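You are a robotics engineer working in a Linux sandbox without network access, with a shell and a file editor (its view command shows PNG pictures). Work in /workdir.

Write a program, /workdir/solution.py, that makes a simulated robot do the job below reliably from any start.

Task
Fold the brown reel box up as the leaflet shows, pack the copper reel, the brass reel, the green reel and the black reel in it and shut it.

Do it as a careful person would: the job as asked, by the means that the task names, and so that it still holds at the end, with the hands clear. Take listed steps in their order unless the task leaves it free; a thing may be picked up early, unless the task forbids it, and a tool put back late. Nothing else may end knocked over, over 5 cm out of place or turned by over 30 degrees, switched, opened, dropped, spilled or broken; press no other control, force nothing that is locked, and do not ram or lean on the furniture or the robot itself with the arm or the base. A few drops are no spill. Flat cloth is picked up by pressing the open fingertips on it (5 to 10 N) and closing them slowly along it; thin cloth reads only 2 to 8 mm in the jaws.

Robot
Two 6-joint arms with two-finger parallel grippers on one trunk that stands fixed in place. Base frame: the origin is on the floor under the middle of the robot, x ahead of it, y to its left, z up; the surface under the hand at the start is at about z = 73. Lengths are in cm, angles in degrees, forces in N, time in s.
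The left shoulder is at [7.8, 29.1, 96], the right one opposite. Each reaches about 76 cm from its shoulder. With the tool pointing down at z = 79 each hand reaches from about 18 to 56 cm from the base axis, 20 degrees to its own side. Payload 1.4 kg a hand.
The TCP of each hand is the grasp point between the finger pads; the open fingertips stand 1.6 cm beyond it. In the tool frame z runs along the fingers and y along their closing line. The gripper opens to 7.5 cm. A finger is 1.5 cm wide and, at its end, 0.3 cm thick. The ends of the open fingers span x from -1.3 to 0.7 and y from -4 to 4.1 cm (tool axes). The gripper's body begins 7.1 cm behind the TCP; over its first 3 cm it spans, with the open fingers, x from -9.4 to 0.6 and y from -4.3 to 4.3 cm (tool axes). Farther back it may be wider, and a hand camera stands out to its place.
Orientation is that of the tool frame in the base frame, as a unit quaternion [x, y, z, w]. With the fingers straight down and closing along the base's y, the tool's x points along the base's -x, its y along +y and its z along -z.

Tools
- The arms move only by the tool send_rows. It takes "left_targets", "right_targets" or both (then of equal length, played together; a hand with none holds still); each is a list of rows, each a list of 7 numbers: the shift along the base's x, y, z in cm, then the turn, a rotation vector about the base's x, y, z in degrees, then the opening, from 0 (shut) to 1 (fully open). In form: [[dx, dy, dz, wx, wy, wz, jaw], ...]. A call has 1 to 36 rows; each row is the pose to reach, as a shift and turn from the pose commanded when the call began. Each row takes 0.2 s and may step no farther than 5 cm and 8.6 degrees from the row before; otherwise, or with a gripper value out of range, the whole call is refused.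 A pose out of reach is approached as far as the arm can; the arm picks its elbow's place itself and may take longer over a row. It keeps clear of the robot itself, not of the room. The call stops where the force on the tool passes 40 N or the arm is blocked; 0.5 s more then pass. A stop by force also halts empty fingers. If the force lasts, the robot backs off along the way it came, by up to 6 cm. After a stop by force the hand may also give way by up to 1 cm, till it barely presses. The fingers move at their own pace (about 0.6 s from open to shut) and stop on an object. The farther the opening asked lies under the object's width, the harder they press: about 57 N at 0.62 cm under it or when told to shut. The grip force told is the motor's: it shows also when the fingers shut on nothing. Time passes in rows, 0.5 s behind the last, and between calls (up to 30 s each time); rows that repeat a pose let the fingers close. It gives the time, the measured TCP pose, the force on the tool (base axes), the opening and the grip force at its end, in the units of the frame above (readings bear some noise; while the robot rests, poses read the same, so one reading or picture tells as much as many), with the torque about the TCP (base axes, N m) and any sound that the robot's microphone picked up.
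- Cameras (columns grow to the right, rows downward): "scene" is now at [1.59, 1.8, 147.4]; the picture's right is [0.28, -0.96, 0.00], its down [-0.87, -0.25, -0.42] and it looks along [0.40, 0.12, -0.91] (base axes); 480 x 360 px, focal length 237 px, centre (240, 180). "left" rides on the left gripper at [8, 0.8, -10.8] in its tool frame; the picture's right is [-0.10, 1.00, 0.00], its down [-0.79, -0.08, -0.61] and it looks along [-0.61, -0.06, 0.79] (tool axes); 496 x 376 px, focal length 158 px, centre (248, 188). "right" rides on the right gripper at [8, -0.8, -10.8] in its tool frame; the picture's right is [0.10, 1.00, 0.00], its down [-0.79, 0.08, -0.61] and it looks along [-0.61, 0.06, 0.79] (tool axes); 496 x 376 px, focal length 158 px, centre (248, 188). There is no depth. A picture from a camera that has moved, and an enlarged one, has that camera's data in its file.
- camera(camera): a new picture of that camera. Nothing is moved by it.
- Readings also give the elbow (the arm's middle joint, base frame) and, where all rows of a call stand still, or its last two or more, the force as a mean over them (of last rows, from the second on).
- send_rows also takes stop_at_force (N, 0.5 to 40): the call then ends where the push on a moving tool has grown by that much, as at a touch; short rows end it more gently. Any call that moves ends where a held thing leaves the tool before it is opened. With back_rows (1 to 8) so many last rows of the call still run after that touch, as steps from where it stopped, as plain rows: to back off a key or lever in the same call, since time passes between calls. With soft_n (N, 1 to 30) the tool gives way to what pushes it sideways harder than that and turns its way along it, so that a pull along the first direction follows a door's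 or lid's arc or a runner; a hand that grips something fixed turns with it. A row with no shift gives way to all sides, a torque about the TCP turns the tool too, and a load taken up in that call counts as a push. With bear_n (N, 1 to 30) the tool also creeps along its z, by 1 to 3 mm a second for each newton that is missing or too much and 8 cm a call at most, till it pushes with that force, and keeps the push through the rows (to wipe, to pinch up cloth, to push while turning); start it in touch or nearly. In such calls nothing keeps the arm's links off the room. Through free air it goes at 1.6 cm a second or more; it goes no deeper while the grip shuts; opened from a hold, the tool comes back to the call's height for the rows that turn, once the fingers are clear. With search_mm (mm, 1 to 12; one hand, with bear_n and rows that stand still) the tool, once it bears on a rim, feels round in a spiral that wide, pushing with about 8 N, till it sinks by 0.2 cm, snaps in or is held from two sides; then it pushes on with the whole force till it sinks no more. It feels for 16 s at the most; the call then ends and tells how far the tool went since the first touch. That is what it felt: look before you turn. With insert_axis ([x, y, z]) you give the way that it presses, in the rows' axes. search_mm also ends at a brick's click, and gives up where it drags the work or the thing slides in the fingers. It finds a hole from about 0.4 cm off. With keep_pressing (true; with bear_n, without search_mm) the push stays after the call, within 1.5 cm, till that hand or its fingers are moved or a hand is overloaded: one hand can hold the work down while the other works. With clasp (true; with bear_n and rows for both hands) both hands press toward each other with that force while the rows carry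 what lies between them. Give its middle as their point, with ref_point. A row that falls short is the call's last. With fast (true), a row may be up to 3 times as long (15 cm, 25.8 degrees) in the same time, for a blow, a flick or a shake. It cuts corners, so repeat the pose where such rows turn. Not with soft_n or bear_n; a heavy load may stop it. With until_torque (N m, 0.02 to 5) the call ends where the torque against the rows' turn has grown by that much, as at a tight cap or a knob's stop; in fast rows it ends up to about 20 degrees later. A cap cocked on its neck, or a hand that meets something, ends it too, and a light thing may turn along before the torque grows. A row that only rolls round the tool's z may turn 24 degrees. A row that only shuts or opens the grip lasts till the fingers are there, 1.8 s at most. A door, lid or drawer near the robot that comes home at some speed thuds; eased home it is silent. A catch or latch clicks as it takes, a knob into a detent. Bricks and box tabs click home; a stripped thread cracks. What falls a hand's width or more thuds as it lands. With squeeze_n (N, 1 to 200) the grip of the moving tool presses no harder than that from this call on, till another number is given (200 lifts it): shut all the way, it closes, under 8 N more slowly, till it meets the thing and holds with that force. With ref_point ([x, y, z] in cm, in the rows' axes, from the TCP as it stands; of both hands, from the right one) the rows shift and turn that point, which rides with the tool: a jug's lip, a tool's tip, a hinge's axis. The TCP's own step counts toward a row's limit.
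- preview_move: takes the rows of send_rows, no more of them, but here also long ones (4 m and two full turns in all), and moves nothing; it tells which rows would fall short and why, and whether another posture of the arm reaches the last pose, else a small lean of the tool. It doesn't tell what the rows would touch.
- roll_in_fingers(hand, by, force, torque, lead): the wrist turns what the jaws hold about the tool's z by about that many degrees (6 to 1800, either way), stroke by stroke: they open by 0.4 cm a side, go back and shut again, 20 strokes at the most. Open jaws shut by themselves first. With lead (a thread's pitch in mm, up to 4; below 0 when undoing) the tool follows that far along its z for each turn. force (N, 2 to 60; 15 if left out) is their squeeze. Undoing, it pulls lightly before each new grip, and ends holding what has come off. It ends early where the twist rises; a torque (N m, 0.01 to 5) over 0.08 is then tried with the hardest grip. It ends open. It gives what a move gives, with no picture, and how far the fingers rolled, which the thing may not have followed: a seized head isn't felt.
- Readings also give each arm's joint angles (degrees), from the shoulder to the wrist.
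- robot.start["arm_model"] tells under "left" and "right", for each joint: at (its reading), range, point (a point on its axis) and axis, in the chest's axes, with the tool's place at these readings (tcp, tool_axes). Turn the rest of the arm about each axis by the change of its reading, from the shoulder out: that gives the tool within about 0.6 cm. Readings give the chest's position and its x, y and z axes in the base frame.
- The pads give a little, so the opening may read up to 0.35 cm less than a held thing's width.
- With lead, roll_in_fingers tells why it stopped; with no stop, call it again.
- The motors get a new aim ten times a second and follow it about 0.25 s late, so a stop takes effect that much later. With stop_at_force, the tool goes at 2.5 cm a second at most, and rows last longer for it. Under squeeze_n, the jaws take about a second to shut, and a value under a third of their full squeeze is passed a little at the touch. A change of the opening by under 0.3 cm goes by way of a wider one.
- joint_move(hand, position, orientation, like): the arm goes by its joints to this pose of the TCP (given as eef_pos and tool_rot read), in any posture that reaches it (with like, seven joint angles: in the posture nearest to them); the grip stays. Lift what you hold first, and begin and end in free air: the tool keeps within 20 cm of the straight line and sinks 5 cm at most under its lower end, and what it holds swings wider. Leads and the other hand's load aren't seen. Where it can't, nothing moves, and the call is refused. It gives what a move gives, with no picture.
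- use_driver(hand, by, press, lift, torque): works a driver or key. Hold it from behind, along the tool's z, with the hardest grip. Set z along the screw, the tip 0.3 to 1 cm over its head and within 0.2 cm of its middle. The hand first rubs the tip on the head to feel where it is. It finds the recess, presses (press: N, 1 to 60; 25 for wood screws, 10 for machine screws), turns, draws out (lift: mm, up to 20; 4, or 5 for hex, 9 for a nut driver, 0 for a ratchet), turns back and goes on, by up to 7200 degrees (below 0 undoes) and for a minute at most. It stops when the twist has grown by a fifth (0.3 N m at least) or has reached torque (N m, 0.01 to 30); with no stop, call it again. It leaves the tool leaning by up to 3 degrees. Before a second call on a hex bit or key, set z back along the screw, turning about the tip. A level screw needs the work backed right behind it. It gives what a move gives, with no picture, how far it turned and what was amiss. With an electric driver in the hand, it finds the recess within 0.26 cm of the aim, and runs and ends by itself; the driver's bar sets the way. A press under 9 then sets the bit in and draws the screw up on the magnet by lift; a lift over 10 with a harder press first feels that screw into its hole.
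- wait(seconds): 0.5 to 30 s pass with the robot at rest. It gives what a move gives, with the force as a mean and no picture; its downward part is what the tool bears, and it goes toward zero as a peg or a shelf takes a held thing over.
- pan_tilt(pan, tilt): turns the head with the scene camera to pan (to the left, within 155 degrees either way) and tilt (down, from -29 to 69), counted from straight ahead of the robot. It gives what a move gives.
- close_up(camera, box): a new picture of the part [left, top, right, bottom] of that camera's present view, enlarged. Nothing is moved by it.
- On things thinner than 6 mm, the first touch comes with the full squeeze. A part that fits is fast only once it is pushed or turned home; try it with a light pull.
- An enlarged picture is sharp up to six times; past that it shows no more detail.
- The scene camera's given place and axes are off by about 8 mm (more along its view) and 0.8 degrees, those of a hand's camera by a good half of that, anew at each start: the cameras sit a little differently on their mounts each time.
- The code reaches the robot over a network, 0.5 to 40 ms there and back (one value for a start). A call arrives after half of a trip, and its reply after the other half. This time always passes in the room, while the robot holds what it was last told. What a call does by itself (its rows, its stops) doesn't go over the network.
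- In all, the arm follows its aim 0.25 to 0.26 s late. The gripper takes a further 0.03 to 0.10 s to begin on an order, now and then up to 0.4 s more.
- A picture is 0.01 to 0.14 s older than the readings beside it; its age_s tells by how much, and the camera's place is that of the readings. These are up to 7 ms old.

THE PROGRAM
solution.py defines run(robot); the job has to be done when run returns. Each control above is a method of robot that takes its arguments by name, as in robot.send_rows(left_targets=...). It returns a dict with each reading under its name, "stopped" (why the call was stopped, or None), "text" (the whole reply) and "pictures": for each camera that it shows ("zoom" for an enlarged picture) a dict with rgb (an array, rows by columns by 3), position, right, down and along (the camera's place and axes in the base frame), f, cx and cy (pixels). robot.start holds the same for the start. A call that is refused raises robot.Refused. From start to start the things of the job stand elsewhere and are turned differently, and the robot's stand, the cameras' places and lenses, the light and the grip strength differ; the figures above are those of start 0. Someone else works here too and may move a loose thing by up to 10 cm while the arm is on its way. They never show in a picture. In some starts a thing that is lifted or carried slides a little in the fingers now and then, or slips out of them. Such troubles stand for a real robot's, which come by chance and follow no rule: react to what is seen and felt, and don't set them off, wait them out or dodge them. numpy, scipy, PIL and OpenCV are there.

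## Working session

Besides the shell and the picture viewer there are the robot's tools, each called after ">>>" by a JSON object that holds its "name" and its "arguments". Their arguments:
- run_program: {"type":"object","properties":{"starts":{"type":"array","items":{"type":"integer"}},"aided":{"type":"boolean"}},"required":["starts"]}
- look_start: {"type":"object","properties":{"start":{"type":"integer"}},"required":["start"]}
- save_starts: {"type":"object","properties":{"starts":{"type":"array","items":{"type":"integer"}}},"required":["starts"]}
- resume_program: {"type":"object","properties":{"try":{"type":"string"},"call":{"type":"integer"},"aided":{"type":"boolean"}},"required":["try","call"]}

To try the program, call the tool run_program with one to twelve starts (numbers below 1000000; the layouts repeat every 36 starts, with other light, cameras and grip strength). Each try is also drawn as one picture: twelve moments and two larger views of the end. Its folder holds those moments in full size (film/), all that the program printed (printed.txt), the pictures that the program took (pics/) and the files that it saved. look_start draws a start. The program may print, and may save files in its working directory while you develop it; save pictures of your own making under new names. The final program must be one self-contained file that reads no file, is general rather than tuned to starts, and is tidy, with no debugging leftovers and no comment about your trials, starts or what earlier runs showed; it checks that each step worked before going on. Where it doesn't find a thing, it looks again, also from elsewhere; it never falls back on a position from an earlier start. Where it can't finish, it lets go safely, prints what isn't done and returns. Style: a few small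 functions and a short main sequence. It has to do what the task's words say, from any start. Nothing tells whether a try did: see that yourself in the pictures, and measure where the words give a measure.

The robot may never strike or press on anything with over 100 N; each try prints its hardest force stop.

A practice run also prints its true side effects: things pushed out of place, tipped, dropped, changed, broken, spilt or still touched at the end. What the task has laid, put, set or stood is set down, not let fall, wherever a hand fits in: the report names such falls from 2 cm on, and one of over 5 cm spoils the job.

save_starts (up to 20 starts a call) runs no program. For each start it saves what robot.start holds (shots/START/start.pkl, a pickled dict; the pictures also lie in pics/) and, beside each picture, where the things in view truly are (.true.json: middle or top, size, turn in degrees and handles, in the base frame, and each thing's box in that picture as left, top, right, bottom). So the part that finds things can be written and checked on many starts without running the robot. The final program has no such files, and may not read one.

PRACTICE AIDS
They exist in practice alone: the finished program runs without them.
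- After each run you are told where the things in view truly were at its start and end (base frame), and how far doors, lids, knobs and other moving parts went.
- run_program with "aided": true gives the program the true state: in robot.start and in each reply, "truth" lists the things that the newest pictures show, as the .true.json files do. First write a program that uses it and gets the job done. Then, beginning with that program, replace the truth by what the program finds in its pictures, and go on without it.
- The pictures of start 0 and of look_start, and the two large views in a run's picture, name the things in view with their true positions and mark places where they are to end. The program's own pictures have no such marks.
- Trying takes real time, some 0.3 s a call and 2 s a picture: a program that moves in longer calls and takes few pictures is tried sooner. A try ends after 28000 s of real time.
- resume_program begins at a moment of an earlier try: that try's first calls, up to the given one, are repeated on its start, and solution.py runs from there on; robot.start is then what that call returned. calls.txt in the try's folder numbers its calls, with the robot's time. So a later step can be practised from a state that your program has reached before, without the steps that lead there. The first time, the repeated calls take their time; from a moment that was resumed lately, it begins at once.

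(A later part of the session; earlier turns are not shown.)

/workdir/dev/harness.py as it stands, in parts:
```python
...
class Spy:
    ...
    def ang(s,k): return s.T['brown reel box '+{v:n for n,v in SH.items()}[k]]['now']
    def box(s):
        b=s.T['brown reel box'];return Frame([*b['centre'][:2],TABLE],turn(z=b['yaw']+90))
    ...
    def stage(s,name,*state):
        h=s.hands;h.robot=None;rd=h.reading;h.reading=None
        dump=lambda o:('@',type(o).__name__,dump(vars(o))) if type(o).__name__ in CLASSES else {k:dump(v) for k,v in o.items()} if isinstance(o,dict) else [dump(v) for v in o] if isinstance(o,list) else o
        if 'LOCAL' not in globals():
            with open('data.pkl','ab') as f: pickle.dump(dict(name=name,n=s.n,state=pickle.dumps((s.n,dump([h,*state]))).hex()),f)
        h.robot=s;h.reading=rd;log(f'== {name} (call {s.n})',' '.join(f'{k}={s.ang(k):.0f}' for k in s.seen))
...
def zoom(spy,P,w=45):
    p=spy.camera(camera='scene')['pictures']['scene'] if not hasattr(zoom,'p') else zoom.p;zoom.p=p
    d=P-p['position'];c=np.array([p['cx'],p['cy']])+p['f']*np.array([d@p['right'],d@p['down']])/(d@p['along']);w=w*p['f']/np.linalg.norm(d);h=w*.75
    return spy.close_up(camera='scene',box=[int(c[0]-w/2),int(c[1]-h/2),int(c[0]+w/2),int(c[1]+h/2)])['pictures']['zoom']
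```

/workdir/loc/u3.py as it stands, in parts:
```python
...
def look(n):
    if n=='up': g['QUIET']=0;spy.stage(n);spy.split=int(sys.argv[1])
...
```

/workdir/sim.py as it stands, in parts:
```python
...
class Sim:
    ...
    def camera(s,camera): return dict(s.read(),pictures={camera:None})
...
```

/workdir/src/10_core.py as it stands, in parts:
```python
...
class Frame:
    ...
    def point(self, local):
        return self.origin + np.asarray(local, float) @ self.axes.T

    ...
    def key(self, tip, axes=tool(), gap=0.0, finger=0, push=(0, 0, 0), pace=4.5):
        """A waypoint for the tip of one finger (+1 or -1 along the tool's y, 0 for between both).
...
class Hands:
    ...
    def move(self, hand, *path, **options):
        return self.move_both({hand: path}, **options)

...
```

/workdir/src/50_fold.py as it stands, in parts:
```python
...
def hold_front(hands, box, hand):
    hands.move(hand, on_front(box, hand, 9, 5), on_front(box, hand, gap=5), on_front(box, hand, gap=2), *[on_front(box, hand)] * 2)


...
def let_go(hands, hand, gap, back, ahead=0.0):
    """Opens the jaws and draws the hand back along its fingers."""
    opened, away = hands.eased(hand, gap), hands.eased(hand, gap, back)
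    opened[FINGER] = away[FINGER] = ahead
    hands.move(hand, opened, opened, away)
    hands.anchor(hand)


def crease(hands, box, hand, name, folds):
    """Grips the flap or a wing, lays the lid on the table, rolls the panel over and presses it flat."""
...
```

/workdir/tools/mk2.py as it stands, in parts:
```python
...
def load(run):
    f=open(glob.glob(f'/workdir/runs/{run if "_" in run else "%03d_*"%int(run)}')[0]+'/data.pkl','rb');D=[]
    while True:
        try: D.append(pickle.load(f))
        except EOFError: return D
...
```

```bash
cd /workdir && cat dev/harness.py dev/lid.py dev/e1.py dev/e2.py tools/mk2.py tools/ed.py tools/last.sh
```

```text
# ======== development harness (not part of the final program)
import sys,pickle,re,os
np.set_printoptions(precision=2,suppress=True,linewidth=200)
SH={'right side':'RS','left side':'LS','right front ear':'RF','left front ear':'LF','right back ear':'RB','left back ear':'LB','front wall':'FW','wall top':'WT','inner wall':'IW','back wall':'BW','lid':'LID','lid flap':'FL','right lid wing':'RW','left lid wing':'LW'}
LOG=None if 'LOCAL' in globals() else open('log.txt','w')
def log(*a):
    if not globals().get('QUIET'): print(*a,file=LOG,flush=True)
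class Spy:
    def __init__(s,robot):
        s.robot=robot;s.start=robot.start;s.Refused=robot.Refused;s.T={};s.seen={};s.n=0;s.split=0;s.strict=0;s.hands=None;s.last=None;s.take(s.start)
    def take(s,r):
        for t in r.get('truth',[]): s.T[t['name']]=t
    def ang(s,k): return s.T['brown reel box '+{v:n for n,v in SH.items()}[k]]['now']
    def box(s):
        b=s.T['brown reel box'];return Frame([*b['centre'][:2],TABLE],turn(z=b['yaw']+90))
    def __getattr__(s,name):
        def call(**kw):
            f=sys._getframe(1)
            while f.f_code.co_name in('move','move_both','wait','<dictcomp>','<listcomp>'): f=f.f_back
            tag=f.f_code.co_name;T=[k for k in kw if k.endswith('_targets')]
            if not(s.split and name=='send_rows'): return s.one(name,kw,tag,True)
            n=len(kw[T[0]])
            for a in range(0,n,s.split):
                part={k:[[*np.subtract(r[:3],b[:3]).tolist(),*rotvec(turn(*r[3:6])@turn(*b[3:6]).T).tolist(),r[6]] for b in[kw[k][a-1] if a else [0]*6] for r in kw[k][a:a+s.split]] for k in T}
                r=s.one(name,{**kw,**part},f'{tag}.{a+s.split}',a+s.split>=n)
                if r['stopped']: break
            return r
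        return call
    def one(s,name,kw,tag,end):
        try: r=getattr(s.robot,name)(**kw)
        except s.Refused as e: log('   REFUSED',name,tag,e);raise
        s.n+=1;s.take(r)
        if name not in('send_rows','wait'): return r
        t=f"#{s.n} {tag}{'(w)'*(name=='wait')} t={r['time_s']:.0f}"
        if 'brown reel box' in s.T:
            b=s.T['brown reel box'];now=np.r_[b['centre'],b['yaw']+90,b['tilt']]-[0,0,73.1,0,0]
            if s.last is None or (abs(now-s.last)>[.25,.25,.25,1.5,1.5]).any(): s.last=now;t+=' box(%.1f,%.1f,%.1f;%.0f/%.0f)'%tuple(now)
        for k,v in SH.items():
            a=s.T.get('brown reel box '+k,{}).get('now',0)
            if abs(a-s.seen.get(v,0))>1.4: s.seen[v]=a;t+=f' {v}={a:.0f}'
        for h,n in HANDS.items():
            if n+'_targets' in kw and s.hands:
                A=s.hands.arms[h];w=r[n+'_gripper_width'];e=A.true_pose(A.joints(r)).point([-.15,A.key[FINGER]*w/2,1.6])-A.key[TIP]
                t+=f" |{n[0]}"+(' e%.1f,%.1f,%.1f'%tuple(e) if end and abs(e).max()>.35 else '')+f" F{np.linalg.norm(r[n+'_force']):.0f} w{w:.2f}"+(f"/{r[n+'_finger_force']:.0f}" if 1<r[n+'_finger_force'] and w>.1 else '')
        t+=''.join(' >>'+l.replace('approached as far as the arm can','').replace('(the readings are from after the stop); the commanded pose is now the measured one','')[:150] for l in r['text'].split('\n') if not l.startswith(('left_','right_','chest','head','time_s','stops so far','left joints allow','right joints allow')))
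        if BAD: t+=' !!'+BAD[-1];BAD.clear()
        log(t.replace('-0.0','0').replace('0.','.').replace('-.','-.') if 0 else t,s.robot.note(f'{s.n} {tag}') if 'LOCAL' in globals() else '')
        if s.strict and r['stopped']: raise GiveUp('stop')
        return r
    def stage(s,name,*state):
        h=s.hands;h.robot=None;rd=h.reading;h.reading=None
        dump=lambda o:('@',type(o).__name__,dump(vars(o))) if type(o).__name__ in CLASSES else {k:dump(v) for k,v in o.items()} if isinstance(o,dict) else [dump(v) for v in o] if isinstance(o,list) else o
        if 'LOCAL' not in globals():
            with open('data.pkl','ab') as f: pickle.dump(dict(name=name,n=s.n,state=pickle.dumps((s.n,dump([h,*state]))).hex()),f)
        h.robot=s;h.reading=rd;log(f'== {name} (call {s.n})',' '.join(f'{k}={s.ang(k):.0f}' for k in s.seen))
    def load(s):
        def undo(o):
            if isinstance(o,tuple) and len(o)==3 and isinstance(o[0],str) and o[0]=='@': x=object.__new__(globals()[o[1]]);vars(x).update(undo(o[2]));return x
            return {k:undo(v) for k,v in o.items()} if isinstance(o,dict) else [undo(v) for v in o] if isinstance(o,list) else o
        s.n,st=pickle.loads(bytes.fromhex(STATE));st=undo(st);s.hands=st[0];s.hands.robot=s;s.hands.reading=s.start;return st
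CLASSES=('Hands','Arm','Frame','Eyes','Box')
BAD=[];_aim=Arm.aim
def aim(s,key):
    r=_aim(s,key);p=s.forward(s.q)[0];d=np.linalg.norm(p.point([-.15,key[FINGER]*key[GAP]/2,1.6])-key[TIP])
    if d>.3 or (s.q<s.limits[0]+.04).any() or (s.q>s.limits[1]-.04).any() or s.q[2]<.5: BAD.append(f'ik {s.name} {np.degrees(s.q).round().astype(int).tolist()} {d:.1f}')
    return r
Arm.aim=aim
OFFS0={-1:np.radians([.11,.07,-.79,.38,2.38,2.38]),1:np.radians([-.88,-.05,-.86,1.11,-.38,-1.])}
def zoom(spy,P,w=45):
    p=spy.camera(camera='scene')['pictures']['scene'] if not hasattr(zoom,'p') else zoom.p;zoom.p=p
    d=P-p['position'];c=np.array([p['cx'],p['cy']])+p['f']*np.array([d@p['right'],d@p['down']])/(d@p['along']);w=w*p['f']/np.linalg.norm(d);h=w*.75
    return spy.close_up(camera='scene',box=[int(c[0]-w/2),int(c[1]-h/2),int(c[0]+w/2),int(c[1]+h/2)])['pictures']['zoom']
def lid(spy,H,look=lambda n:None,first=0):
    F=lambda:dict(back=spy.ang('BW'),lid=spy.ang('LID'))
    if first<1:
        carry(H,spy.box(),-1,31);raise_back(H,spy.box(),1,13);look('raised');crease(H,spy.box(),1,'flap',F());look('flap')
    if first<2:
        crease(H,spy.box(),1,('wing',1),F());let_go(H,-1,3.5,7);H.move(-1,spy.box().key([8,-18,12]));look('lw');hold_front(H,spy.box(),1);crease(H,spy.box(),-1,('wing',-1),F());look('rw')
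    if first<3:
        raise_back(H,spy.box(),-1,8.8);carry(H,spy.box(),1,35);let_go(H,1,3.5,7);look('up')
    shut_lid(H,spy.box(),-1);look('shut')
def run(robot):
    spy=Spy(robot);H=spy.hands=Hands(spy)
    for h in HANDS: H.arms[h].offsets=OFFS0[h]
    spy.pan_tilt(pan=0,tilt=65)
    slide_blank(H,spy.box(),Frame([33,2,TABLE]));zoom(spy,spy.box().point([4,0,0]),60);spy.stage('placed')
    for h in(1,-1):
        start_side(H,spy.box(),h);raise_side(H,spy.box(),h)
        for e in(-1,1): fold_ear(H,spy.box(),h,e)
        H.move_both({-h:[H.eased(-h),H.eased(-h,back=8)],h:[H.eased(h,rise=3),spy.box().key([0,h*16,10])]})
        zoom(spy,spy.box().point([0,0,0]));spy.stage('side%d'%h)
    spy.split=6
    roll_front(H,spy.box());zoom(spy,spy.box().point([0,0,0]));spy.stage('front');spy.split=0
    if spy.ang('IW')>80: lid(spy,H,lambda n:(zoom(spy,spy.box().point([8,0,3])),spy.stage(n)))
def run(robot):
  try:
    spy=Spy(robot);H,=spy.load();spy.strict=1;look=lambda n:(zoom(spy,spy.box().point([8,0,3]),58),spy.stage(n));spy.camera(camera='scene')
    for i in range(3):
        b=spy.box();tip_tray(H,b)
        if spy.T['brown reel box']['tilt']>35: break
        H.move(1,H.eased(1));let_go(H,1,4,7)
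    lift_front(H,b);spy.split=4;roll_front(H,b);spy.split=0;press_front(H,spy.box());look('front')
    if abs(spy.ang('IW')-90)<15: lid(spy,H,look)
  except GiveUp: zoom(spy,spy.box().point([8,0,3]),58)
# usage: mk2.py eN [run stage]  -> solution.py = src/* + harness + dev/eN.py (state of that stage embedded)
import sys,glob,pickle
def source(): return ''.join(open(f).read() for f in sorted(glob.glob('/workdir/src/*.py')))
def load(run):
    f=open(glob.glob(f'/workdir/runs/{run if "_" in run else "%03d_*"%int(run)}')[0]+'/data.pkl','rb');D=[]
    while True:
        try: D.append(pickle.load(f))
        except EOFError: return D
if __name__=='__main__':
    st=''
    if len(sys.argv)>2: d=[d for d in load(sys.argv[2]) if d['name']==sys.argv[3]][-1];st=d['state'];print('resume at call',d['n'])
    open('/workdir/solution.py','w').write(source()+(open('/workdir/dev/harness.py').read()+open('/workdir/dev/lid.py').read()+f'STATE={st!r}\n'+open(f'/workdir/dev/{sys.argv[1]}.py').read() if len(sys.argv)>1 else ''))
def ed(f,*pairs):
    f='/workdir/'+f;s=open(f).read()
    for a,b in zip(pairs[::2],pairs[1::2]):
        assert a in s,('missing',a);s=s.replace(a,b)
    open(f,'w').write(s)
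def fn(f,name,text):
    """replace (or append) a top-level def/class"""
    import re
    f='/workdir/'+f;s=open(f).read();m=re.search(r'^(def|class) %s\b.*?(?=^\S|\Z)'%name,s,re.S|re.M);text=text.strip('\n')+'\n' if text else ''
    s=s[:m.start()]+text+('\n\n' if m.end()<len(s) and text else '')+s[m.end():] if m else s.rstrip('\n')+'\n\n\n'+text
    open(f,'w').write(s)
#!/bin/bash
ls -d /workdir/runs/* | sort -t/ -k4 -n | tail -1
```

```bash
cd /workdir && ls runs | tail -8; cat runs/035*/log.txt | cut -c1-220; ls runs/035*/ runs/035*/pics
```

```text
028_start0
029_start0
030_start0
031_start0
032_start0
033_start0
034_start0
035_start0
#44 tip_tray t=136 box(33.3,2.3,0.1;-3/0) RS=82 LS=82 RF=75 LF=72 RB=89 LB=89 |l F1 w0.21/57 |r F2 w0.00 
#45 tip_tray t=138 box(35.8,1.9,4.8;-3/44) BW=43 |l F5 w0.21/57 
#46 lift_front t=140 |r F2 w0.00 
#47 lift_front t=144 box(33.8,2.2,0.0;-1/0) RS=76 LS=89 RF=85 LF=89 FW=75 WT=7 IW=6 BW=18 |l F11 w0.20/56 |r e0.7,0.2,0.4 F3 w0.00 
#48 roll_front.4 t=146 RS=79 RF=97 LF=90 FW=91 WT=39 IW=24 |r F8 w1.97 
#49 roll_front.8 t=148 RS=90 RF=90 FW=88 WT=96 IW=35 |r F5 w4.52 
#50 roll_front.12 t=149 box(33.5,2.1,0.0;-2/0) FW=90 WT=84 IW=79 |r F16 w1.90/50 
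#51 roll_front.16 t=150 WT=82 IW=83 |r e1.6,-0.7,0.4 F13 w1.83/45 
#52 roll_front.4 t=152 box(33.8,2.3,0.2;-3/1) RS=88 WT=70 IW=110 |l F2 w0.20/57 
#53 let_go.4 t=153 |l F0 w2.50 
#55 press_front t=155 box(33.8,2.6,0.0;-3/0) WT=72 IW=108 |r e0.1,-0.2,0.4 F4 w0.92/11 
#56 press_front t=158 WT=77 IW=103 |l F16 w0.01 
#57 press_front t=159 WT=81 IW=99 |l e-0.2,0.4,-0.3 F29 w0.01 >>heard: click, click 
#58 press_front t=160 |r F4 w0.86/58 
#59 press_front t=162 |l e0.3,-0.1,0.4 F3 w0.01 
== front (call 61) RS=89 LS=90 RF=90 LF=90 RB=88 LB=88 BW=17 FW=90 WT=81 IW=99
#62 carry t=162 box(31.2,3.3,0.1;0/1) |r F4 w0.85/57 
#63 raise_back t=168 LID=37 LW=5 |l F5 w0.01 
#64 raise_back(w) t=171 
#65 raise_back t=173 box(30.9,3.3,0.1;0/0) BW=43 LW=2 |l F4 w0.01 
== raised (call 66) RS=89 LS=90 RF=90 LF=90 RB=89 LB=90 BW=43 FW=90 WT=81 IW=99 LID=37 LW=2
#67 crease t=178 LID=16 |l F2 w0.01 
#68 crease t=180 BW=-0 LID=1 |l e-0.7,0.4,-1.2 F2 w0.01 
#69 crease t=183 |l e-3.2,-0.6,-0.6 F18 w3.00 
#70 crease(w) t=188 
#71 crease t=190 LID=5 |l F2 w6.02 
== flap (call 72) RS=89 LS=90 RF=90 LF=90 RB=89 LB=89 BW=-0 FW=90 WT=81 IW=100 LID=5 LW=1
#73 crease t=194 box(30.6,3.3,0.1;0/0) LID=3 LW=37 |l F2 w0.18/57 
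#74 crease t=197 LID=-0 LW=122 |l F6 w0.18/57 
#75 crease t=200 box(30.6,3.0,0.1;-2/0) LW=168 |l e-0.1,0.4,0.0 F11 w2.97 
#76 crease(w) t=201 
#77 crease t=202 box(30.9,2.8,0.1;-3/0) LID=8 LW=95 |l F2 w5.97 
#78 let_go t=204 LW=92 |r F3 w3.45 
#80 lid t=208 BW=14 |r F1 w0.00 
== lw (call 81) RS=89 LS=90 RF=90 LF=90 RB=89 LB=89 BW=14 FW=90 WT=80 IW=99 LID=8 LW=92
#82 hold_front t=213 box(30.6,2.8,0.0;-3/0) |l e-0.4,-0.1,-0.2 F4 w0.87/57 
#83 crease t=217 LID=6 RW=37 |r e0.9,-0.6,0.3 F4 w0.23/58 
#84 crease t=220 BW=3 LID=-4 RW=122 |r e0.7,-0.2,0.2 F6 w0.17/57 
#85 crease t=222 BW=-0 LID=0 RW=172 |r F11 w3.00/2 
#86 crease(w) t=223 
#87 crease t=225 LID=2 RW=95 |r F5 w6.05 
== rw (call 88) RS=89 LS=90 RF=90 LF=90 RB=89 LB=89 BW=-0 FW=90 WT=81 IW=100 LID=2 LW=92 RW=95
#89 raise_back t=232 box(30.5,3.4,0.0;0/0) LID=16 |r e3.6,-1.7,-0.3 F10 w0.01 
#90 raise_back(w) t=234 
#91 raise_back t=236 |r e-0.4,-0.4,-0.3 F3 w0.01 
#92 carry t=237 box(34.5,3.4,0.1;0/0) |l e-0.4,0.2,-0.3 F3 w0.87/57 
#93 let_go t=238 |l F2 w3.46 
== up (call 95) RS=89 LS=90 RF=90 LF=90 RB=89 LB=89 BW=-0 FW=90 WT=80 IW=99 LID=16 LW=92 RW=94
#96 shut_lid t=241 box(34.4,3.7,0.0;1/0) LID=7 |l F1 w0.02 |r F4 w0.01 
#97 shut_lid t=247 box(34.4,2.4,0.0;-12/0) RS=90 LID=96 FL=-76 |r e-0.8,-0.5,-1.5 F14 w0.01 
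#98 shut_lid(w) t=250 
#99 shut_lid t=253 box(35.5,2.0,0.0;-9/0) LID=54 |l F1 w0.02 |r F3 w0.01 
== shut (call 100) RS=90 LS=90 RF=90 LF=90 RB=89 LB=89 BW=-0 FW=90 WT=80 IW=99 LID=54 LW=92 RW=94 FL=-76
runs/035_start0/:
calls.txt
data.pkl
film
film.png
log.txt
pics
printed.txt
solution.py

runs/035_start0/pics:
060_zoom.json
060_zoom.png
061_scene.json
061_scene.png
081_scene.json
081_scene.png
082_zoom.json
082_zoom.png
088_zoom.json
088_zoom.png
096_zoom.json
096_zoom.png
106_zoom.json
106_zoom.png
115_zoom.json
115_zoom.png
123_zoom.json
123_zoom.png
129_zoom.json
129_zoom.png
```

View /workdir/start0/pics/000_scene.png

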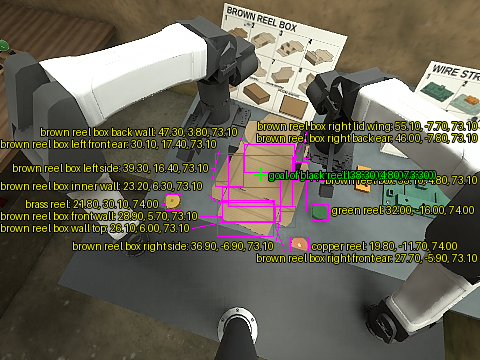

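```bash
cd /workdir && python3 tools/mont.py last 'pics/*zoom*.png' 3 480 && cat tools/mont.py
```

```text
import sys,glob,cv2,numpy as np,subprocess,os
# usage: mont.py [run|last] [pattern] [cols] [width] [slice]
a=sys.argv[1:]+[None]*5
run=subprocess.check_output('/workdir/tools/last.sh').decode().strip() if a[0] in(None,'last') else glob.glob(f'/workdir/runs/{int(a[0]):03d}_*')[0]
fs=[f for f in sorted(glob.glob(run+'/'+(a[1] or 'pics/*.png'))) if '/000_' not in f]
if a[4]: fs=eval('fs[%s]'%a[4]) if ':' in a[4] else [fs[int(i)] for i in a[4].split(',')]
cols=int(a[2] or 3);w=int(a[3] or 480);h=w*3//4
ims=[]
for f in fs:
    im=cv2.resize(cv2.imread(f),(w,h),interpolation=cv2.INTER_CUBIC if w>496 else cv2.INTER_AREA);cv2.putText(im,os.path.basename(f)[:-4],(3,14),0,.45,(0,255,255),1);ims.append(im)
while len(ims)%cols: ims.append(ims[0]*0)
cv2.imwrite('/workdir/pics/m.png',np.vstack([np.hstack(ims[i:i+cols]) for i in range(0,len(ims),cols)]))
```

View /workdir/pics/m.png

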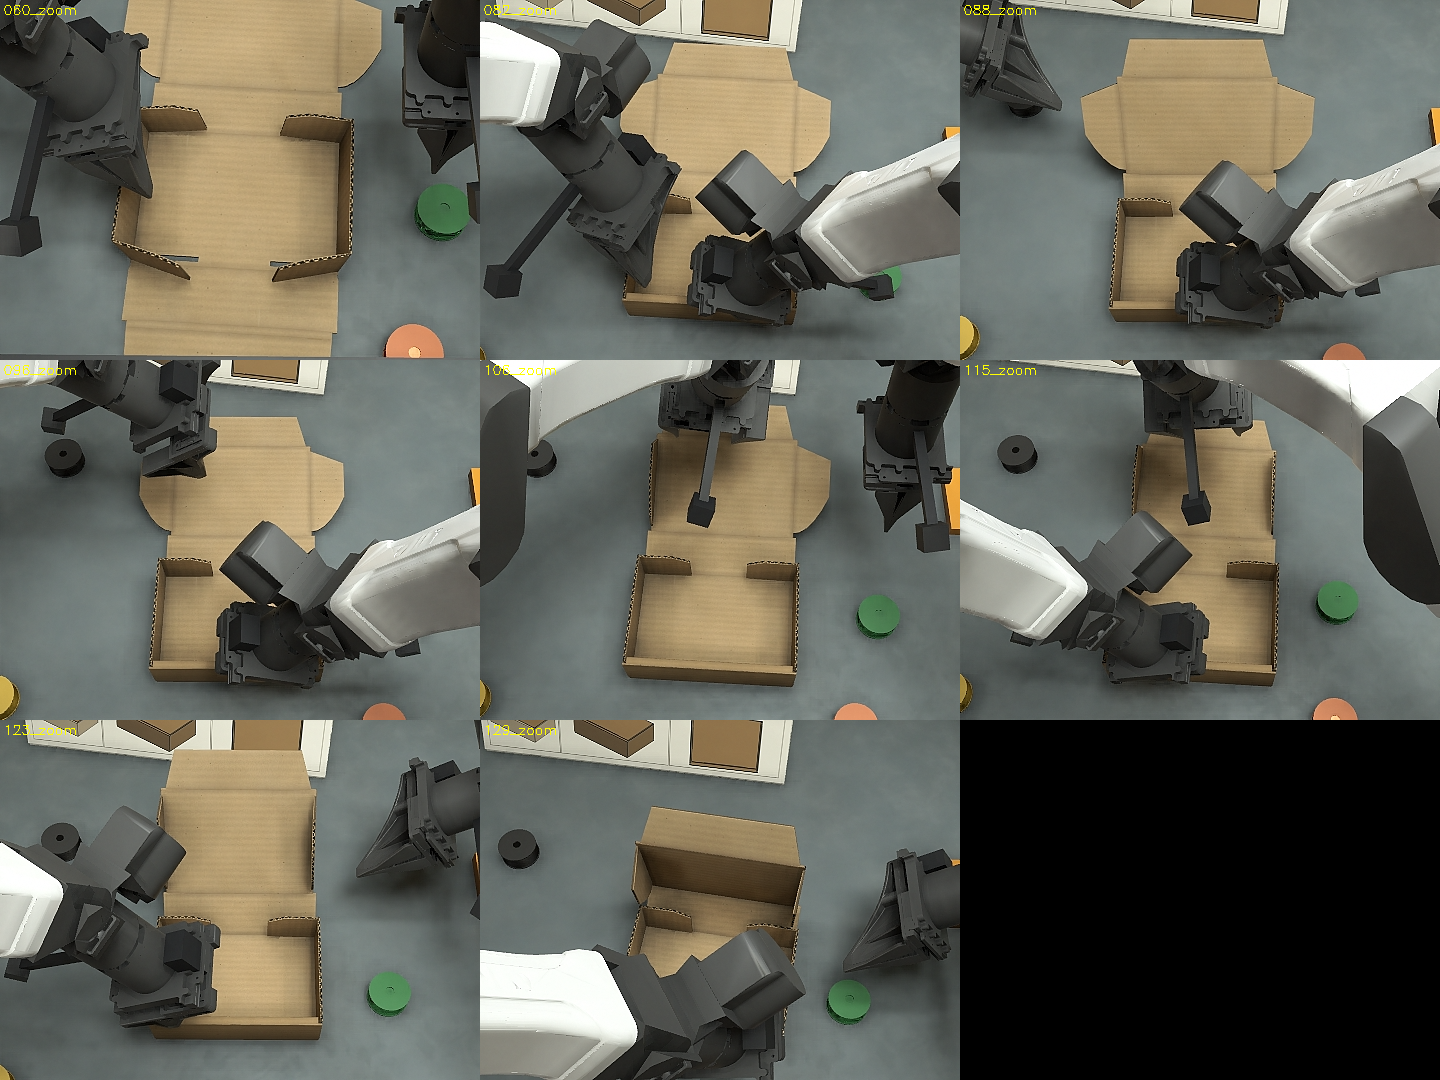

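```bash
cd /workdir && sed -n '40,70p' runs/035_start0/calls.txt | cut -c1-120; cat loc/u3.py; cat mc.py; cat loc/m1.py
```

```text
40 127.2 s send_rows
41 131.0 s send_rows
42 131.0 s close_up
43 131.0 s camera
44 135.8 s send_rows
45 137.7 s send_rows
46 139.8 s send_rows
47 144.0 s send_rows
48 145.8 s send_rows
49 147.7 s send_rows
50 149.0 s send_rows
51 150.1 s send_rows
52 151.6 s send_rows
53 153.1 s send_rows
54 153.8 s joint_move
55 154.9 s send_rows
56 157.9 s send_rows
57 158.8 s send_rows
58 159.7 s send_rows
59 161.6 s send_rows
60 161.6 s camera
61 161.6 s close_up
62 162.3 s send_rows
63 168.2 s send_rows
64 170.8 s wait
65 172.7 s send_rows
66 172.7 s close_up
67 177.7 s send_rows
68 180.0 s send_rows
69 183.0 s send_rows
70 187.5 s wait
import sys,time;sys.path.insert(0,'/workdir');from sim import *
g=program();exec(open('dev/lid.py').read(),g);globals().update(g);t=time.time()
S=Sim((33,0,0),rest=dict(LS=83,RS=83,LF=78,RF=77,LB=88,RB=88));spy,H=wire(S);g['QUIET']=1
roll_front(H,spy.box())
def look(n):
    if n=='up': g['QUIET']=0;spy.stage(n);spy.split=int(sys.argv[1])
lid(spy,H,look)
S.sheet('shut',[(130,20)],span=30,at=(2,0,8),cols=6,W=300)
"""Monte-Carlo over the stand-in: trial(g,seed) -> short string; variants = source edits"""
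import sys,os;os.environ['OMP_NUM_THREADS']=os.environ['OPENBLAS_NUM_THREADS']='1';sys.path.insert(0,'/workdir')
from sim import *
import multiprocessing as mp
def noisy(g,spy,S,sd=.15):
    b=spy.box();return g['Frame'](b.origin+np.r_[S.rng.normal(0,sd,2),0],b.axes@g['turn'](z=S.rng.normal(0,.5)))
def place(seed,x=33): r=np.random.default_rng(seed+999);return (x+r.normal(0,.3),r.uniform(-3,4),r.normal(0,2))
def _one(a):
    trial,edit,seed=a;g=program(True,edit);bad=[];g['log']=lambda *t:bad.append(' '.join(map(str,t)))
    try: r=trial(g,seed)
    except g['GiveUp'] as e: r='giveup '+str(e)[:20]
    t=' '.join(bad);gap=min([(9,'')]+[(float(a),b) for a,b in re.findall(r'GAP(-?[\d.]+),(\S+)',t)])
    return r+('!stop' if 'stopped' in t else '')+('!ik' if '!!ik' in t else '')+('!cam' if re.search('_(cam|stalk|body|motor|m5)[:=]',t) else '')+(f'!{gap[1]}{gap[0]:.1f}' if gap[0]<1.1 else '')
def mc(trial,variants=((),),n=10):
    with mp.Pool(2) as p:
        for v in variants: print([b for a,b in v],' '.join(p.map(_one,[(trial,v,s) for s in range(n)])),flush=True)
import sys;sys.path.insert(0,'/workdir');from mc import *
TRAY=dict(LS=83,RS=83,LF=78,RF=77,LB=88,RB=88,FW=90,WT=90,IW=90)
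def flap(g,seed):
    S=Sim(place(seed,31),seed,1,dict(TRAY,BW=47,LID=8));spy,H=g['wire'](S);g['hold_front'](H,noisy(g,spy,S),-1);H.move(1,g['behind_lid'](spy.box(),1,52,16,pace=4))
    g['crease'](H,noisy(g,spy,S),1,'flap',dict(back=47+S.rng.normal(0,2),lid=8));return '%.0f'%spy.ang('FL')
def wing(g,seed):
    S=Sim(place(seed,31),seed,1,dict(TRAY,BW=20,LID=7,FL=100));spy,H=g['wire'](S);g['hold_front'](H,noisy(g,spy,S),-1);H.move(1,spy.box().key([20,6,11],g['tool'](-90,-10,42)))
    g['crease'](H,noisy(g,spy,S),1,('wing',1),dict(back=20+S.rng.normal(0,2),lid=7));return '%.0f'%spy.ang('LW')
if __name__=='__main__':
  for t in(flap,wing): mc(t,[(),[('at(0, 122, 0','at(0, 122 + 14 * (name == "flap"), 0'),('pressing(128, 1, 114','pressing(138, 1, 114 + 10 * (name == "flap")')],[('hand, 11, 4','hand, 13, 4'),('hand, 7, 1','hand, 9, 1')]])
```

```bash
cd /workdir && cat sim.py
```

```text
"""Own stand-in model of robot + blank, for designing strokes."""
import mujoco,numpy as np,cv2,pickle,re
from scipy.spatial import ConvexHull
from scipy.spatial.transform import Rotation as Rot
src=open('/workdir/exp/lib1.py').read();G={'np':np,'Rot':Rot}
exec(src[src.index('SH='):src.index('KP=')],G);Kin,MODEL,SH=G['Kin'],G['MODEL'],G['SH']
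def rect(a,b,v,w=None): w=w or v;return [(a,-v),(a,v),(b,w),(b,-w)]
mir=lambda P,su=1,sv=1:[(u*su,v*sv) for u,v in P]
EAR=[(6.32,9.5),(6.32,14),(10.3,14),(12.25,12.97),(12.25,9.5)]
WING=[(12.45,8.7),(12.65,9.6),(13.15,10.3),(13.95,11.05),(15.5,12.1),(17.3,12.97),(21.8,12.97),(23.5,8.7)]
PAN={'B':(None,(0,0),None,rect(-6.67,6.64,9.15),0),'FW':('B',(-6.67,0),(0,1),rect(-6.67,-11.78,9.2),18.3),'WT':('FW',(-11.78,0),(0,1),rect(-11.78,-12.45,8.8),17.6),'IW':('WT',(-12.45,0),(0,1),rect(-12.45,-17.3,8.8,8.5),17.6),
 'BW':('B',(6.64,0),(0,-1),rect(6.64,11.76,9.15),18.3),'LID':('BW',(11.76,0),(0,-1),rect(11.76,24.05,8.7),17.4),'FL':('LID',(24.05,0),(0,-1),rect(24.05,28.45,8.2,7),16.4)}
for s,c in((1,'L'),(-1,'R')):
    PAN[c+'S']=('B',(0,9.15*s),(s,0),mir([(-6.32,9.15),(6.32,9.15),(6.32,14.25),(-6.32,14.25)],1,s),12.6)
    PAN[c+'F']=(c+'S',(-6.32,11.7*s),(0,1),mir(EAR,-1,s),4.5);PAN[c+'B']=(c+'S',(6.32,11.7*s),(0,-1),mir(EAR,1,s),4.5)
    PAN[c+'W']=('LID',(18,8.7*s),(s,0),mir(WING,1,s),11)
f=lambda v:' '.join(f'{x:.5f}' for x in np.ravel(v));m_=lambda v:f(np.array(v,float)/100)
KP=np.array([80,80,80,10,10,10.]);REELS=['copper','green','brass','black']
def build(rng,mu_card,var):
    meshes=[]
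    def mesh(n,V,extra): meshes.append(f'<mesh name="{n}" vertex="{m_(V)}"/>');return f'<geom name="{n}" type="mesh" mesh="{n}" {extra}/>'
    def panel(n):
        par,c,ax,P,L=PAN[n];c0=PAN[par][1] if par else (0,0)
        j=f'<joint name="{n}" axis="{ax[0]} {ax[1]} 0" armature="1e-4" damping="{4e-4*L}" frictionloss="{3e-4*L}"/>' if par else '<freejoint name="B"/>'
        return f'<body name="{n}" gravcomp=".9" pos="{m_([c[0]-c0[0],c[1]-c0[1],0])}">{j}'+mesh(n,[(u-c[0],v-c[1],z) for u,v in P for z in(-.145,.145)],f'density="1500" friction="{mu_card}"')+''.join(panel(k) for k in PAN if PAN[k][0]==n)+'</body>'
    def arm(h):
        K=Kin(MODEL[h]);x='';last=np.zeros(3);a=h[0];lag=.8*np.radians([.45,1,.7,.5,.9,.5])*np.exp(rng.normal(0,.25*var,6));T=lambda V:np.array(V,float)@K.R.T+K.p-K.pt[5]
        col=f'contype="{2 if a=="l" else 4}" conaffinity="{5 if a=="l" else 3}"';hard=col+' friction=".7"';q=f(Rot.from_matrix(K.R).as_quat()[[3,0,1,2]])
        for i in range(6):
            x+=f'<body name="{a}{i}" gravcomp="1" pos="{m_(K.pt[i]-last)}"><inertial pos="0 0 0" mass="{[.3,1,1,.6,.4,.6][i]}" diaginertia=".001 .001 .001"/><joint name="{a}{i}" axis="{f(K.ax[i])}" armature="{[.05,.05,.05,.005,.005,.005][i]}" damping="{[6,6,6,.8,.8,.8][i]}" frictionloss="{KP[i]*lag[i]}"/>';last=K.pt[i]
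            if i in(1,2): x+=f'<geom name="{a}_link{i}" type="capsule" size=".033" fromto="0 0 0 {m_(K.pt[i+1]-last)}" {hard}/>'
            if i==3: x+=f'<geom name="{a}_m5" type="cylinder" size=".032" fromto="{m_(K.pt[4]-last-K.ax[4])} {m_(K.pt[4]-last+4.5*K.ax[4])}" {hard}/>'
        x+=f'<geom name="{a}_body" type="box" size=".05 .044 .01" pos="{m_(T([-4.4,0,-8]))}" quat="{q}" {hard}/><geom name="{a}_motor" type="cylinder" size=".031" fromto="{m_(T([[-4.4,0,-9],[-4.4,0,-20]]))}" {hard}/>'
        x+=f'<geom name="{a}_cam" type="sphere" size=".016" pos="{m_(T([8.5,.8 if a=="l" else -.8,-11.3]))}" {hard}/><geom name="{a}_stalk" type="capsule" size=".004" fromto="{m_(T([[8,0,-11],[-2,0,-11]]))}" {hard}/>'
        for s,n in((1,'p'),(-1,'n')):
            sec=lambda z,x0,t,t0=None:[(.6,0,z),(.6,s*t,z),(x0,0,z),(x0,s*(t0 or t),z)]
            x+=f'<body name="{a}{n}" gravcomp="1"><inertial pos="0 0 0" mass=".05" diaginertia="1e-4 1e-4 1e-4"/><joint name="{a}{n}" type="slide" axis="{f(K.R[:,1]*s)}" range="0 .0375" armature=".5" damping="60" solreflimit=".004 1"/>'
            x+=''.join(f'<geom name="{a}_tip{n}.{i}" type="sphere" size=".0015" pos="{m_(T([u,s*.09,z]))}" contype="8" conaffinity="1" friction="1" priority="1" solref=".004 1" solimp=".99 .999 .001"/>' for i,(u,z) in enumerate([(.4,1.05),(-1,1.05),(.4,.1),(-1.5,.1)]))
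            x+=mesh(f'{a}_tip{n}',T(sec(1.6,-.9,.25)+sec(-1,-3.6,.8)),col+' friction="1"')+mesh(f'{a}_fin{n}',T(sec(-1,-3.6,.8)+sec(-5.5,-8.6,2.8,1.5)+sec(-7,-9.4,2.8,1.5)),col+' friction="1"')+'</body>'
        return x+'</body>'*6
    body=panel('B')+arm('left')+arm('right')+''.join(f'<body name="{n}"><freejoint name="{n}"/><geom name="{n}" type="cylinder" size=".024 .01" mass=".05" friction=".5"/></body>' for n in REELS)
    return mujoco.MjModel.from_xml_string(f'''<mujoco><compiler angle="radian"/><option timestep=".002" integrator="implicitfast" cone="elliptic" impratio="20" iterations="60"><flag multiccd="enable"/></option>
<default><geom solref=".006 1" solimp=".97 .995 .001"/></default><asset>{''.join(meshes)}</asset><worldbody><geom name="table" type="plane" size="1 1 .1" pos="0 0 .73" friction=".5"/><geom name="plate" type="box" size=".15 .45 .04" pos=".005 0 .83" conaffinity="0"/>{body}</worldbody>
<equality><joint joint1="lp" joint2="ln" solref=".004 1"/><joint joint1="rp" joint2="rn" solref=".004 1"/></equality><actuator>{''.join(f'<position joint="{a}{i}" kp="{KP[i]}"/>' for a in 'lr' for i in range(6))}{''.join(f'<position joint="{a}p" kp="36000" forcerange="-114 114"/>' for a in 'lr')}</actuator></mujoco>''')
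class Sim:
    class Refused(Exception): pass
    def __init__(s,box=(36,0,0),seed=0,var=0,rest={},mu_card=.45,reels=None):
        rng=s.rng=np.random.default_rng(seed);m=s.m=build(rng,mu_card,var);d=s.d=mujoco.MjData(m);s.d2=mujoco.MjData(m);s.K={h:Kin(MODEL[h]) for h in MODEL}
        s.names=[k for k in PAN if k!='B'];s.ja=np.array([m.joint(k).qposadr[0] for k in s.names]);s.ji=np.array([m.joint(k).id for k in s.names])
        s.My=np.array([PAN[k][4] for k in s.names])*.0145*np.exp(rng.normal(0,.1*var))*np.exp(rng.normal(0,.06*var,14));s.soft=rng.uniform(0,.3)*var;s.rest=np.array([rest.get(k,0.) for k in s.names],float);s.top=s.rest.copy();s.locked=False
        d.joint('B').qpos=[box[0]/100,box[1]/100,.73146,np.cos(np.radians(box[2])/2),0,0,np.sin(np.radians(box[2])/2)];d.qpos[s.ja]=np.radians(s.rest)
        if rest.get('IW',0)>80:
            s.locked=True
            for k in('LS','RS','LF','RF'): d.joint(k).qpos=np.pi/2
        for n,p in zip(REELS,reels or [(30,-45),(45,-45),(30,45),(45,45)]): d.joint(n).qpos=[p[0]/100,p[1]/100,.743,1,0,0,0]
        s.qa={h:m.joint(h[0]+'0').qposadr[0]+np.arange(6) for h in MODEL};s.off={h:np.radians(rng.normal(0,var,6)*[.15,.15,.2,.3,.35,.5]) for h in MODEL};s.q={};s.jaw={h:1. for h in MODEL}
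        for h,y in(('left',30),('right',-30)):
            K=s.K[h];s.q[h]=K.ik(np.array([30,y,90.]),np.diag([-1.,1,-1]),K.at);d.qpos[s.qa[h]]=s.q[h]-K.at+s.off[h];d.joint(h[0]+'p').qpos=d.joint(h[0]+'n').qpos=.0375
        s.gn=[m.geom(i).name.split('.')[0] for i in range(m.ngeom)];s.touch={};s.film=[];s.gap=(99,);s.peak=0;s.step(.3);s.start=dict(s.read(),arm_model=MODEL,**{'chest position':[0,0,96]})
    def meas(s,h): return s.d.qpos[s.qa[h]]+s.K[h].at-s.off[h]
    def wrench(s,h): q=s.meas(h);return -np.linalg.lstsq(s.K[h].fk(q)[2].T,KP*(s.q[h]-q),rcond=1e-3)[0]
    def step(s,T,to={},jaw={}):
        m,d=s.m,s.d;n=max(1,round(T/.02));q0=dict(s.q);j0=dict(s.jaw);w=np.zeros(6)
        for i in range(1,n+1):
            for k,h in enumerate(MODEL):
                if h in to: s.q[h]=q0[h]+(to[h]-q0[h])*i/n
                if h in jaw: s.jaw[h]=jaw[h]
                d.ctrl[6*k:6*k+6]=s.q[h]-s.K[h].at+s.off[h];d.ctrl[12+k]+=np.clip(s.jaw[h]*.0375-.003*(s.jaw[h]==0)-d.ctrl[12+k],-.00125,.00125) if d.time else .0375
            th=np.degrees(d.qpos[s.ja]);s.rest=np.maximum(s.rest,np.minimum(.57*th-7,th-12));s.rest+=np.maximum(0,np.minimum(.667*th-8,th-12)-s.rest)*.02/5;s.top=np.maximum(s.top,s.rest)
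            s.rest=np.minimum(s.rest,s.top+.65*(th-s.top+10))
            k=s.My*(1+s.soft*(.5-np.clip(s.top/50,0,1)))/np.radians(12+.65*s.top);r=s.rest.copy()
            tab=d.body('B').xmat.reshape(3,3).T@(d.body('IW').xpos+d.body('IW').xmat.reshape(3,3)@[-.0515,0,0]-d.body('B').xpos)*100
            if tab[0]<-5.7 and abs(tab[2])<.3 and th[0]>80 and not s.locked: s.locked=True;s.touch['CLICK']=1
            if s.locked: k[:3]=20;r[:3]=90
            m.jnt_stiffness[s.ji]=k;m.qpos_spring[s.ja]=np.radians(r);mujoco.mj_step(m,d,10)
            if i%3==0:
                now={}
                for c,(a,b) in enumerate(d.contact.geom):
                    a,b=sorted((s.gn[a],s.gn[b]))
                    if 'table' in(a,b) and '_' not in a+b: continue
                    mujoco.mj_contactForce(m,d,c,w);now[a+':'+b]=now.get(a+':'+b,0)+w[0]
                for a,v in now.items(): s.touch[a]=max(s.touch.get(a,0),v)
    def angles(s): return dict(zip(s.names,np.degrees(s.d.qpos[s.ja])))
    def read(s,stopped=None,text=''):
        d=s.d;r={'stopped':stopped,'text':stopped or text or 'time_s','time_s':d.time,'pictures':{}}
        for k,h in enumerate(MODEL):
            q=s.meas(h);p,R,_=s.K[h].fk(q);w=s.wrench(h)
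            r.update({h+'_eef_pos':p,h+'_tool_rot':Rot.from_matrix(R).as_quat(),h+'_force':w[:3],h+'_torque':w[3:],h+'_gripper_width':d.joint(h[0]+'p').qpos[0]*200,h+'_finger_force':max(0,-d.actuator_force[12+k]/2),h+'_joint angles':np.insert(np.degrees(q),2,0)})
        A=s.angles();r['truth']=[{'name':'brown reel box','centre':d.body('B').xpos*100,'yaw':np.degrees(np.arctan2(-d.body('B').xmat[1],d.body('B').xmat[4]))-90,'tilt':round(np.degrees(np.arccos(min(1,d.body('B').xmat[8]))))}]+[{'name':'brown reel box '+n,'now':A[k],'pivot':d.body(k).xpos*100} for n,k in SH.items()]+[{'name':n+' reel','centre':list(d.body(n).xpos*100)} for n in REELS]
        return r
    def guard(s):
        s.d2.qpos[:]=s.d.qpos
        for h in MODEL: s.d2.qpos[s.qa[h]]=s.q[h]-s.K[h].at
        mujoco.mj_kinematics(s.m,s.d2);L,R=[[i for i,n in enumerate(s.gn) if n.startswith(a)] for a in('l_','r_')];X=s.d2.geom_xpos;rb=s.m.geom_rbound
        s.gap=min([s.gap]+[(100*mujoco.mj_geomDistance(s.m,s.d2,a,b,.05,None) or 9,s.gn[a],s.gn[b]) for a,b in [(a,b) for a in L for b in R if np.linalg.norm(X[a]-X[b])<rb[a]+rb[b]+.03]+[(a,1) for a in L+R if X[a][0]-rb[a]<.19 and X[a][2]-rb[a]<.9]])
    def send_rows(s,left_targets=None,right_targets=None,squeeze_n=None,**kw):
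        W={h:t for h,t in(('left',left_targets),('right',right_targets)) if t};c={h:s.K[h].fk(s.q[h])[:2] for h in W};stopped=None
        for k,h in enumerate(MODEL):
            if h in W and squeeze_n: s.m.actuator_forcerange[12+k,0]=-2*min(57,squeeze_n)
        for rows in zip(*W.values()):
            s.step(.2,{h:np.clip(s.K[h].ik(c[h][0]+r[:3],Rot.from_rotvec(r[3:6],degrees=True).as_matrix()@c[h][1],s.q[h]),*s.K[h].lim.T) for h,r in zip(W,rows)},{h:r[6] for h,r in zip(W,rows)});s.guard()
            F=max(np.linalg.norm(np.linalg.lstsq(s.K[h].fk(s.meas(h))[2].T,s.d.qfrc_constraint[s.qa[h]-1],rcond=1e-3)[0][:3]) for h in W);s.peak=max(s.peak,F)
            if F>45:
                stopped='stopped: the force passed its limit'
                for h in W: s.q[h]=s.meas(h)
                break
        s.step(.4);return s.read(stopped)
    def joint_move(s,hand,position,orientation,like=None):
        s.step(.3,{hand:s.K[hand].ik(np.array(position),Rot.from_quat(orientation).as_matrix(),s.q[hand])});return s.read()
    def wait(s,seconds): s.step(seconds);return s.read()
    def pan_tilt(s,**k): return s.read()
    def camera(s,camera): return dict(s.read(),pictures={camera:None})
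    def note(s,tag):
        s.film.append((tag,s.d.qpos.copy()));t=' '.join(f'{k}={v:.0f}' for k,v in s.touch.items() if v>1.5 and not(s.locked and re.search('FW|WT|IW',k) and re.search('[LR]F|r_tip',k)) or k=='CLICK')+(f' GAP{s.gap[0]:.1f},{s.gap[1]},{s.gap[2]}' if s.gap[0]<2 else '');s.touch={};s.gap=(99,);return t
    def draw(s,qpos,az,el,W=400,span=36,at=(2,0,5)):
        m,d=s.m,s.d2;d.qpos[:]=qpos;mujoco.mj_kinematics(m,d);H=W*3//4;im=np.full((H,W,3),235,'u1');Z=np.full((H,W),-1e9)
        e=Rot.from_euler('ZY',[az,-el],degrees=True).as_matrix();V=np.array([e[:,1],-e[:,2],e[:,0]]);c=np.r_[d.body('B').xpos[:2]*100,73]+at;a=np.arange(12)*np.pi/6;ring=np.c_[np.cos(a),np.sin(a),0*a]
        for i,n in enumerate(s.gn):
            t,z=m.geom_type[i],m.geom_size[i]
            if t==0 or n=='plate' or "link" in n or (t==2 and z[0]<.002): continue
            if t==7: k=m.geom_dataid[i];P=m.mesh_vert[m.mesh_vertadr[k]:][:m.mesh_vertnum[k]]
            elif t==6: P=np.array([(x,y,w) for x in(-1,1) for y in(-1,1) for w in(-1,1)])*z
            else: P=np.r_[ring*z[0]+[0,0,z[1] or z[0]],ring*z[0]-[0,0,z[1] or z[0]]]
            Q=((P@d.geom_xmat[i].reshape(3,3).T+d.geom_xpos[i])*100-c)@V.T*W/span+[W/2,H/2,0];hl=ConvexHull(Q)
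            col=np.array((200,120,90) if n[:2]=='l_' else (110,110,110) if n[:2]=='r_' else (60,200,60) if n in REELS else (90,140,250) if n in('LF','RF','LB','RB','LW','RW') else (80,220,230) if n in('IW','FL') else (130,190,225))
            for tri,eq in zip(hl.simplices,hl.equations):
                if eq[2]<.02: continue
                mk=np.zeros((H,W),'u1');cv2.fillConvexPoly(mk,np.round(Q[tri,:2]*8).astype('i4'),1,8,3);y,x=np.nonzero(mk);z=np.minimum(-(eq[0]*x+eq[1]*y+eq[3])/eq[2],Q[tri,2].max());k=z>Z[y,x]
                Z[y[k],x[k]]=z[k];im[y[k],x[k]]=col*(.6+.4*eq[:3]@[.35,-.65,.67])
        im[(abs(cv2.Laplacian(np.maximum(Z,-500),-1))>3)]//=2;return im
    def sheet(s,pat='',views=((-150,30),),cols=4,W=400,**k):
        ims=[]
        for tag,q in s.film:
            if re.search(pat,tag):
                for v in views: ims.append(s.draw(q,*v,W=W,**k));cv2.putText(ims[-1],tag,(3,14),0,.5,(0,0,200),1)
        while len(ims)%cols: ims.append(ims[0]*0)
        cv2.imwrite('/workdir/pics/m.png',np.vstack([np.hstack(ims[i:i+cols]) for i in range(0,len(ims),cols)]))
def program(quiet=False,edit=()):
    """the solution's sources, wired to the stand-in"""
    import glob
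    t=''.join(open(f).read() for f in sorted(glob.glob('/workdir/src/*.py')))
    for a,b in edit: assert a in t,a;t=t.replace(a,b)
    g={'LOCAL':1,'QUIET':quiet};exec(compile(t+open('/workdir/dev/harness.py').read(),'sol','exec'),g);g['SAG']*=0;g['Hands'].anchor=lambda *a:None
    def wire(S): spy=g['Spy'](S);spy.hands=g['Hands'](spy);return spy,spy.hands
    g['wire']=wire;return g
```

```bash
cd /workdir && cat > dev/e3.py <<'E'
def run(robot):
  try:
    spy=Spy(robot);H,=spy.load();spy.strict=1;look=lambda n:(zoom(spy,spy.box().point([8,0,3]),58),spy.stage(n));spy.camera(camera='scene')
    crease(H,spy.box(),1,'flap',dict(back=43,lid=16));look('flap')
    if spy.ang('FL')<50: return
    H.move(1,spy.box().key([18,20,12],gap=6));look('flap2')
    F=lambda:dict(back=spy.ang('BW'),lid=spy.ang('LID'))
    crease(H,spy.box(),1,('wing',1),dict(back=14,lid=6));let_go(H,-1,3.5,7);H.move(-1,spy.box().key([8,-18,12]));look('lw');hold_front(H,spy.box(),1);crease(H,spy.box(),-1,('wing',-1),F());look('rw')
  except GiveUp: zoom(spy,spy.box().point([8,0,3]),58)
E
python3 tools/mk2.py e3 35 raised
```

```text
resume at call 66
```

>>> {"name": "resume_program", "arguments": {"try": "035_start0", "call": 66, "aided": true}}

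```text
start 0: the program ran to its end; ended at 226 s after 26 calls; force stops 0; side effects: reel box front is still touched; reel box inner is still touched; picture: runs/036_start0/film.png
truly, at the start (base frame, cm): brown reel box middle [38.1, 4.8, 73.1], turned -96.0 degrees; copper reel middle [19.8, -11.7, 74.0], turned -4.0 degrees; brown reel box inside top [38.3, 4.8, 73.3], turned -96.0 degrees; brass reel middle [21.8, 30.1, 74.0], turned -62.0 degrees; green reel middle [32.0, -16.0, 74.0], turned -86.0 degrees; black reel middle [53.9, 26.8, 74.0], turned -71.0 degrees; brown reel box right side middle [36.9, -6.9, 73.1], turned to 0.0 degrees (shut 90.0, open 0.0); brown reel box right front ear middle [27.7, -5.9, 73.1], turned to -0.0 degrees (shut 90.0, open 0.0); brown reel box right back ear middle [46.0, -7.8, 73.1], turned to 0.0 degrees (shut 90.0, open 0.0); brown reel box front wall middle [28.9, 5.7, 73.1], turned to -0.0 degrees (shut 90.0, open 0.0); brown reel box left front ear middle [30.1, 17.4, 73.1], turned to -0.0 degrees (shut 90.0, open 0.0); brown reel box wall top middle [26.1, 6.0, 73.1], turned to -0.0 degrees (shut 90.0, open 0.0); brown reel box inner wall middle [23.2, 6.3, 73.1], turned to -0.0 degrees (shut 90.0, open 0.0); brown reel box left side middle [39.3, 16.4, 73.1], turned to 0.0 degrees (shut 90.0, open 0.0); brown reel box back wall middle [47.3, 3.8, 73.1], turned to -0.0 degrees (shut 90.0, open 0.0); brown reel box right lid wing middle [55.1, -7.7, 73.1], turned to 0.0 degrees (shut 90.0, open 0.0)
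truly, at the end (base frame, cm): brown reel box middle [30.3, 3.0, 73.1], turned -92.0 degrees; copper reel middle [19.0, -12.8, 74.0], turned -4.0 degrees; brown reel box inside top [30.5, 3.0, 73.3], turned -92.0 degrees; brass reel middle [21.8, 30.1, 74.0], turned -62.0 degrees; green reel middle [33.2, -14.0, 74.0], turned -85.0 degrees; black reel middle [53.9, 26.8, 74.0], turned -71.0 degrees; brown reel box left front ear middle [24.2, 9.4, 75.7], turned to 89.8 degrees (shut 90.0, open 0.0); brown reel box front wall middle [23.7, 3.2, 75.7], turned to 90.3 degrees (shut 90.0, open 0.0); brown reel box inner wall middle [24.3, 3.2, 75.8], turned to 99.9 degrees (shut 90.0, open 0.0); brown reel box wall top middle [24.0, 3.2, 78.3], turned to 80.7 degrees (shut 90.0, open 0.0); brown reel box left side middle [30.6, 12.1, 75.7], turned to 89.7 degrees (shut 90.0, open 0.0); brown reel box lid flap middle [53.0, 2.4, 80.6], turned to 84.4 degrees (shut 90.0, open 0.0); brown reel box right front ear middle [23.8, -3.1, 75.8], turned to 89.8 degrees (shut 90.0, open 0.0); brown reel box lid middle [47.7, 2.5, 76.5], turned to 6.2 degrees (shut 90.0, open 0.0); brown reel box right lid wing middle [47.1, -6.1, 78.4], turned to 93.4 degrees (shut 90.0, open 0.0); brown reel box left back ear middle [36.8, 9.1, 75.7], turned to 89.0 degrees (shut 90.0, open 0.0)
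truly, parts that move: brown reel box right side turns from 90 (shut) to 0 (open) degrees: 0 at the start, 0 to 89.8 on the way, 88.9 at the end; brown reel box right front ear turns from 90 (shut) to 0 (open) degrees: -0 at the start, -0 to 97 on the way, 89.8 at the end; brown reel box right back ear turns from 90 (shut) to 0 (open) degrees: 0 at the start, 0 to 89.2 on the way, 88.9 at the end; brown reel box front wall turns from 90 (shut) to 0 (open) degrees: -0 at the start, -0 to 90.6 on the way, 90.3 at the end; brown reel box left front ear turns from 90 (shut) to 0 (open) degrees: -0 at the start, -0 to 90.5 on the way, 89.8 at the end; brown reel box wall top turns from 90 (shut) to 0 (open) degrees: -0 at the start, -0 to 95.7 on the way, 80.7 at the end; brown reel box inner wall turns from 90 (shut) to 0 (open) degrees: -0 at the start, -0 to 109.7 on the way, 99.9 at the end; brown reel box left side turns from 90 (shut) to 0 (open) degrees: 0 at the start, 0 to 89.9 on the way, 89.7 at the end
```

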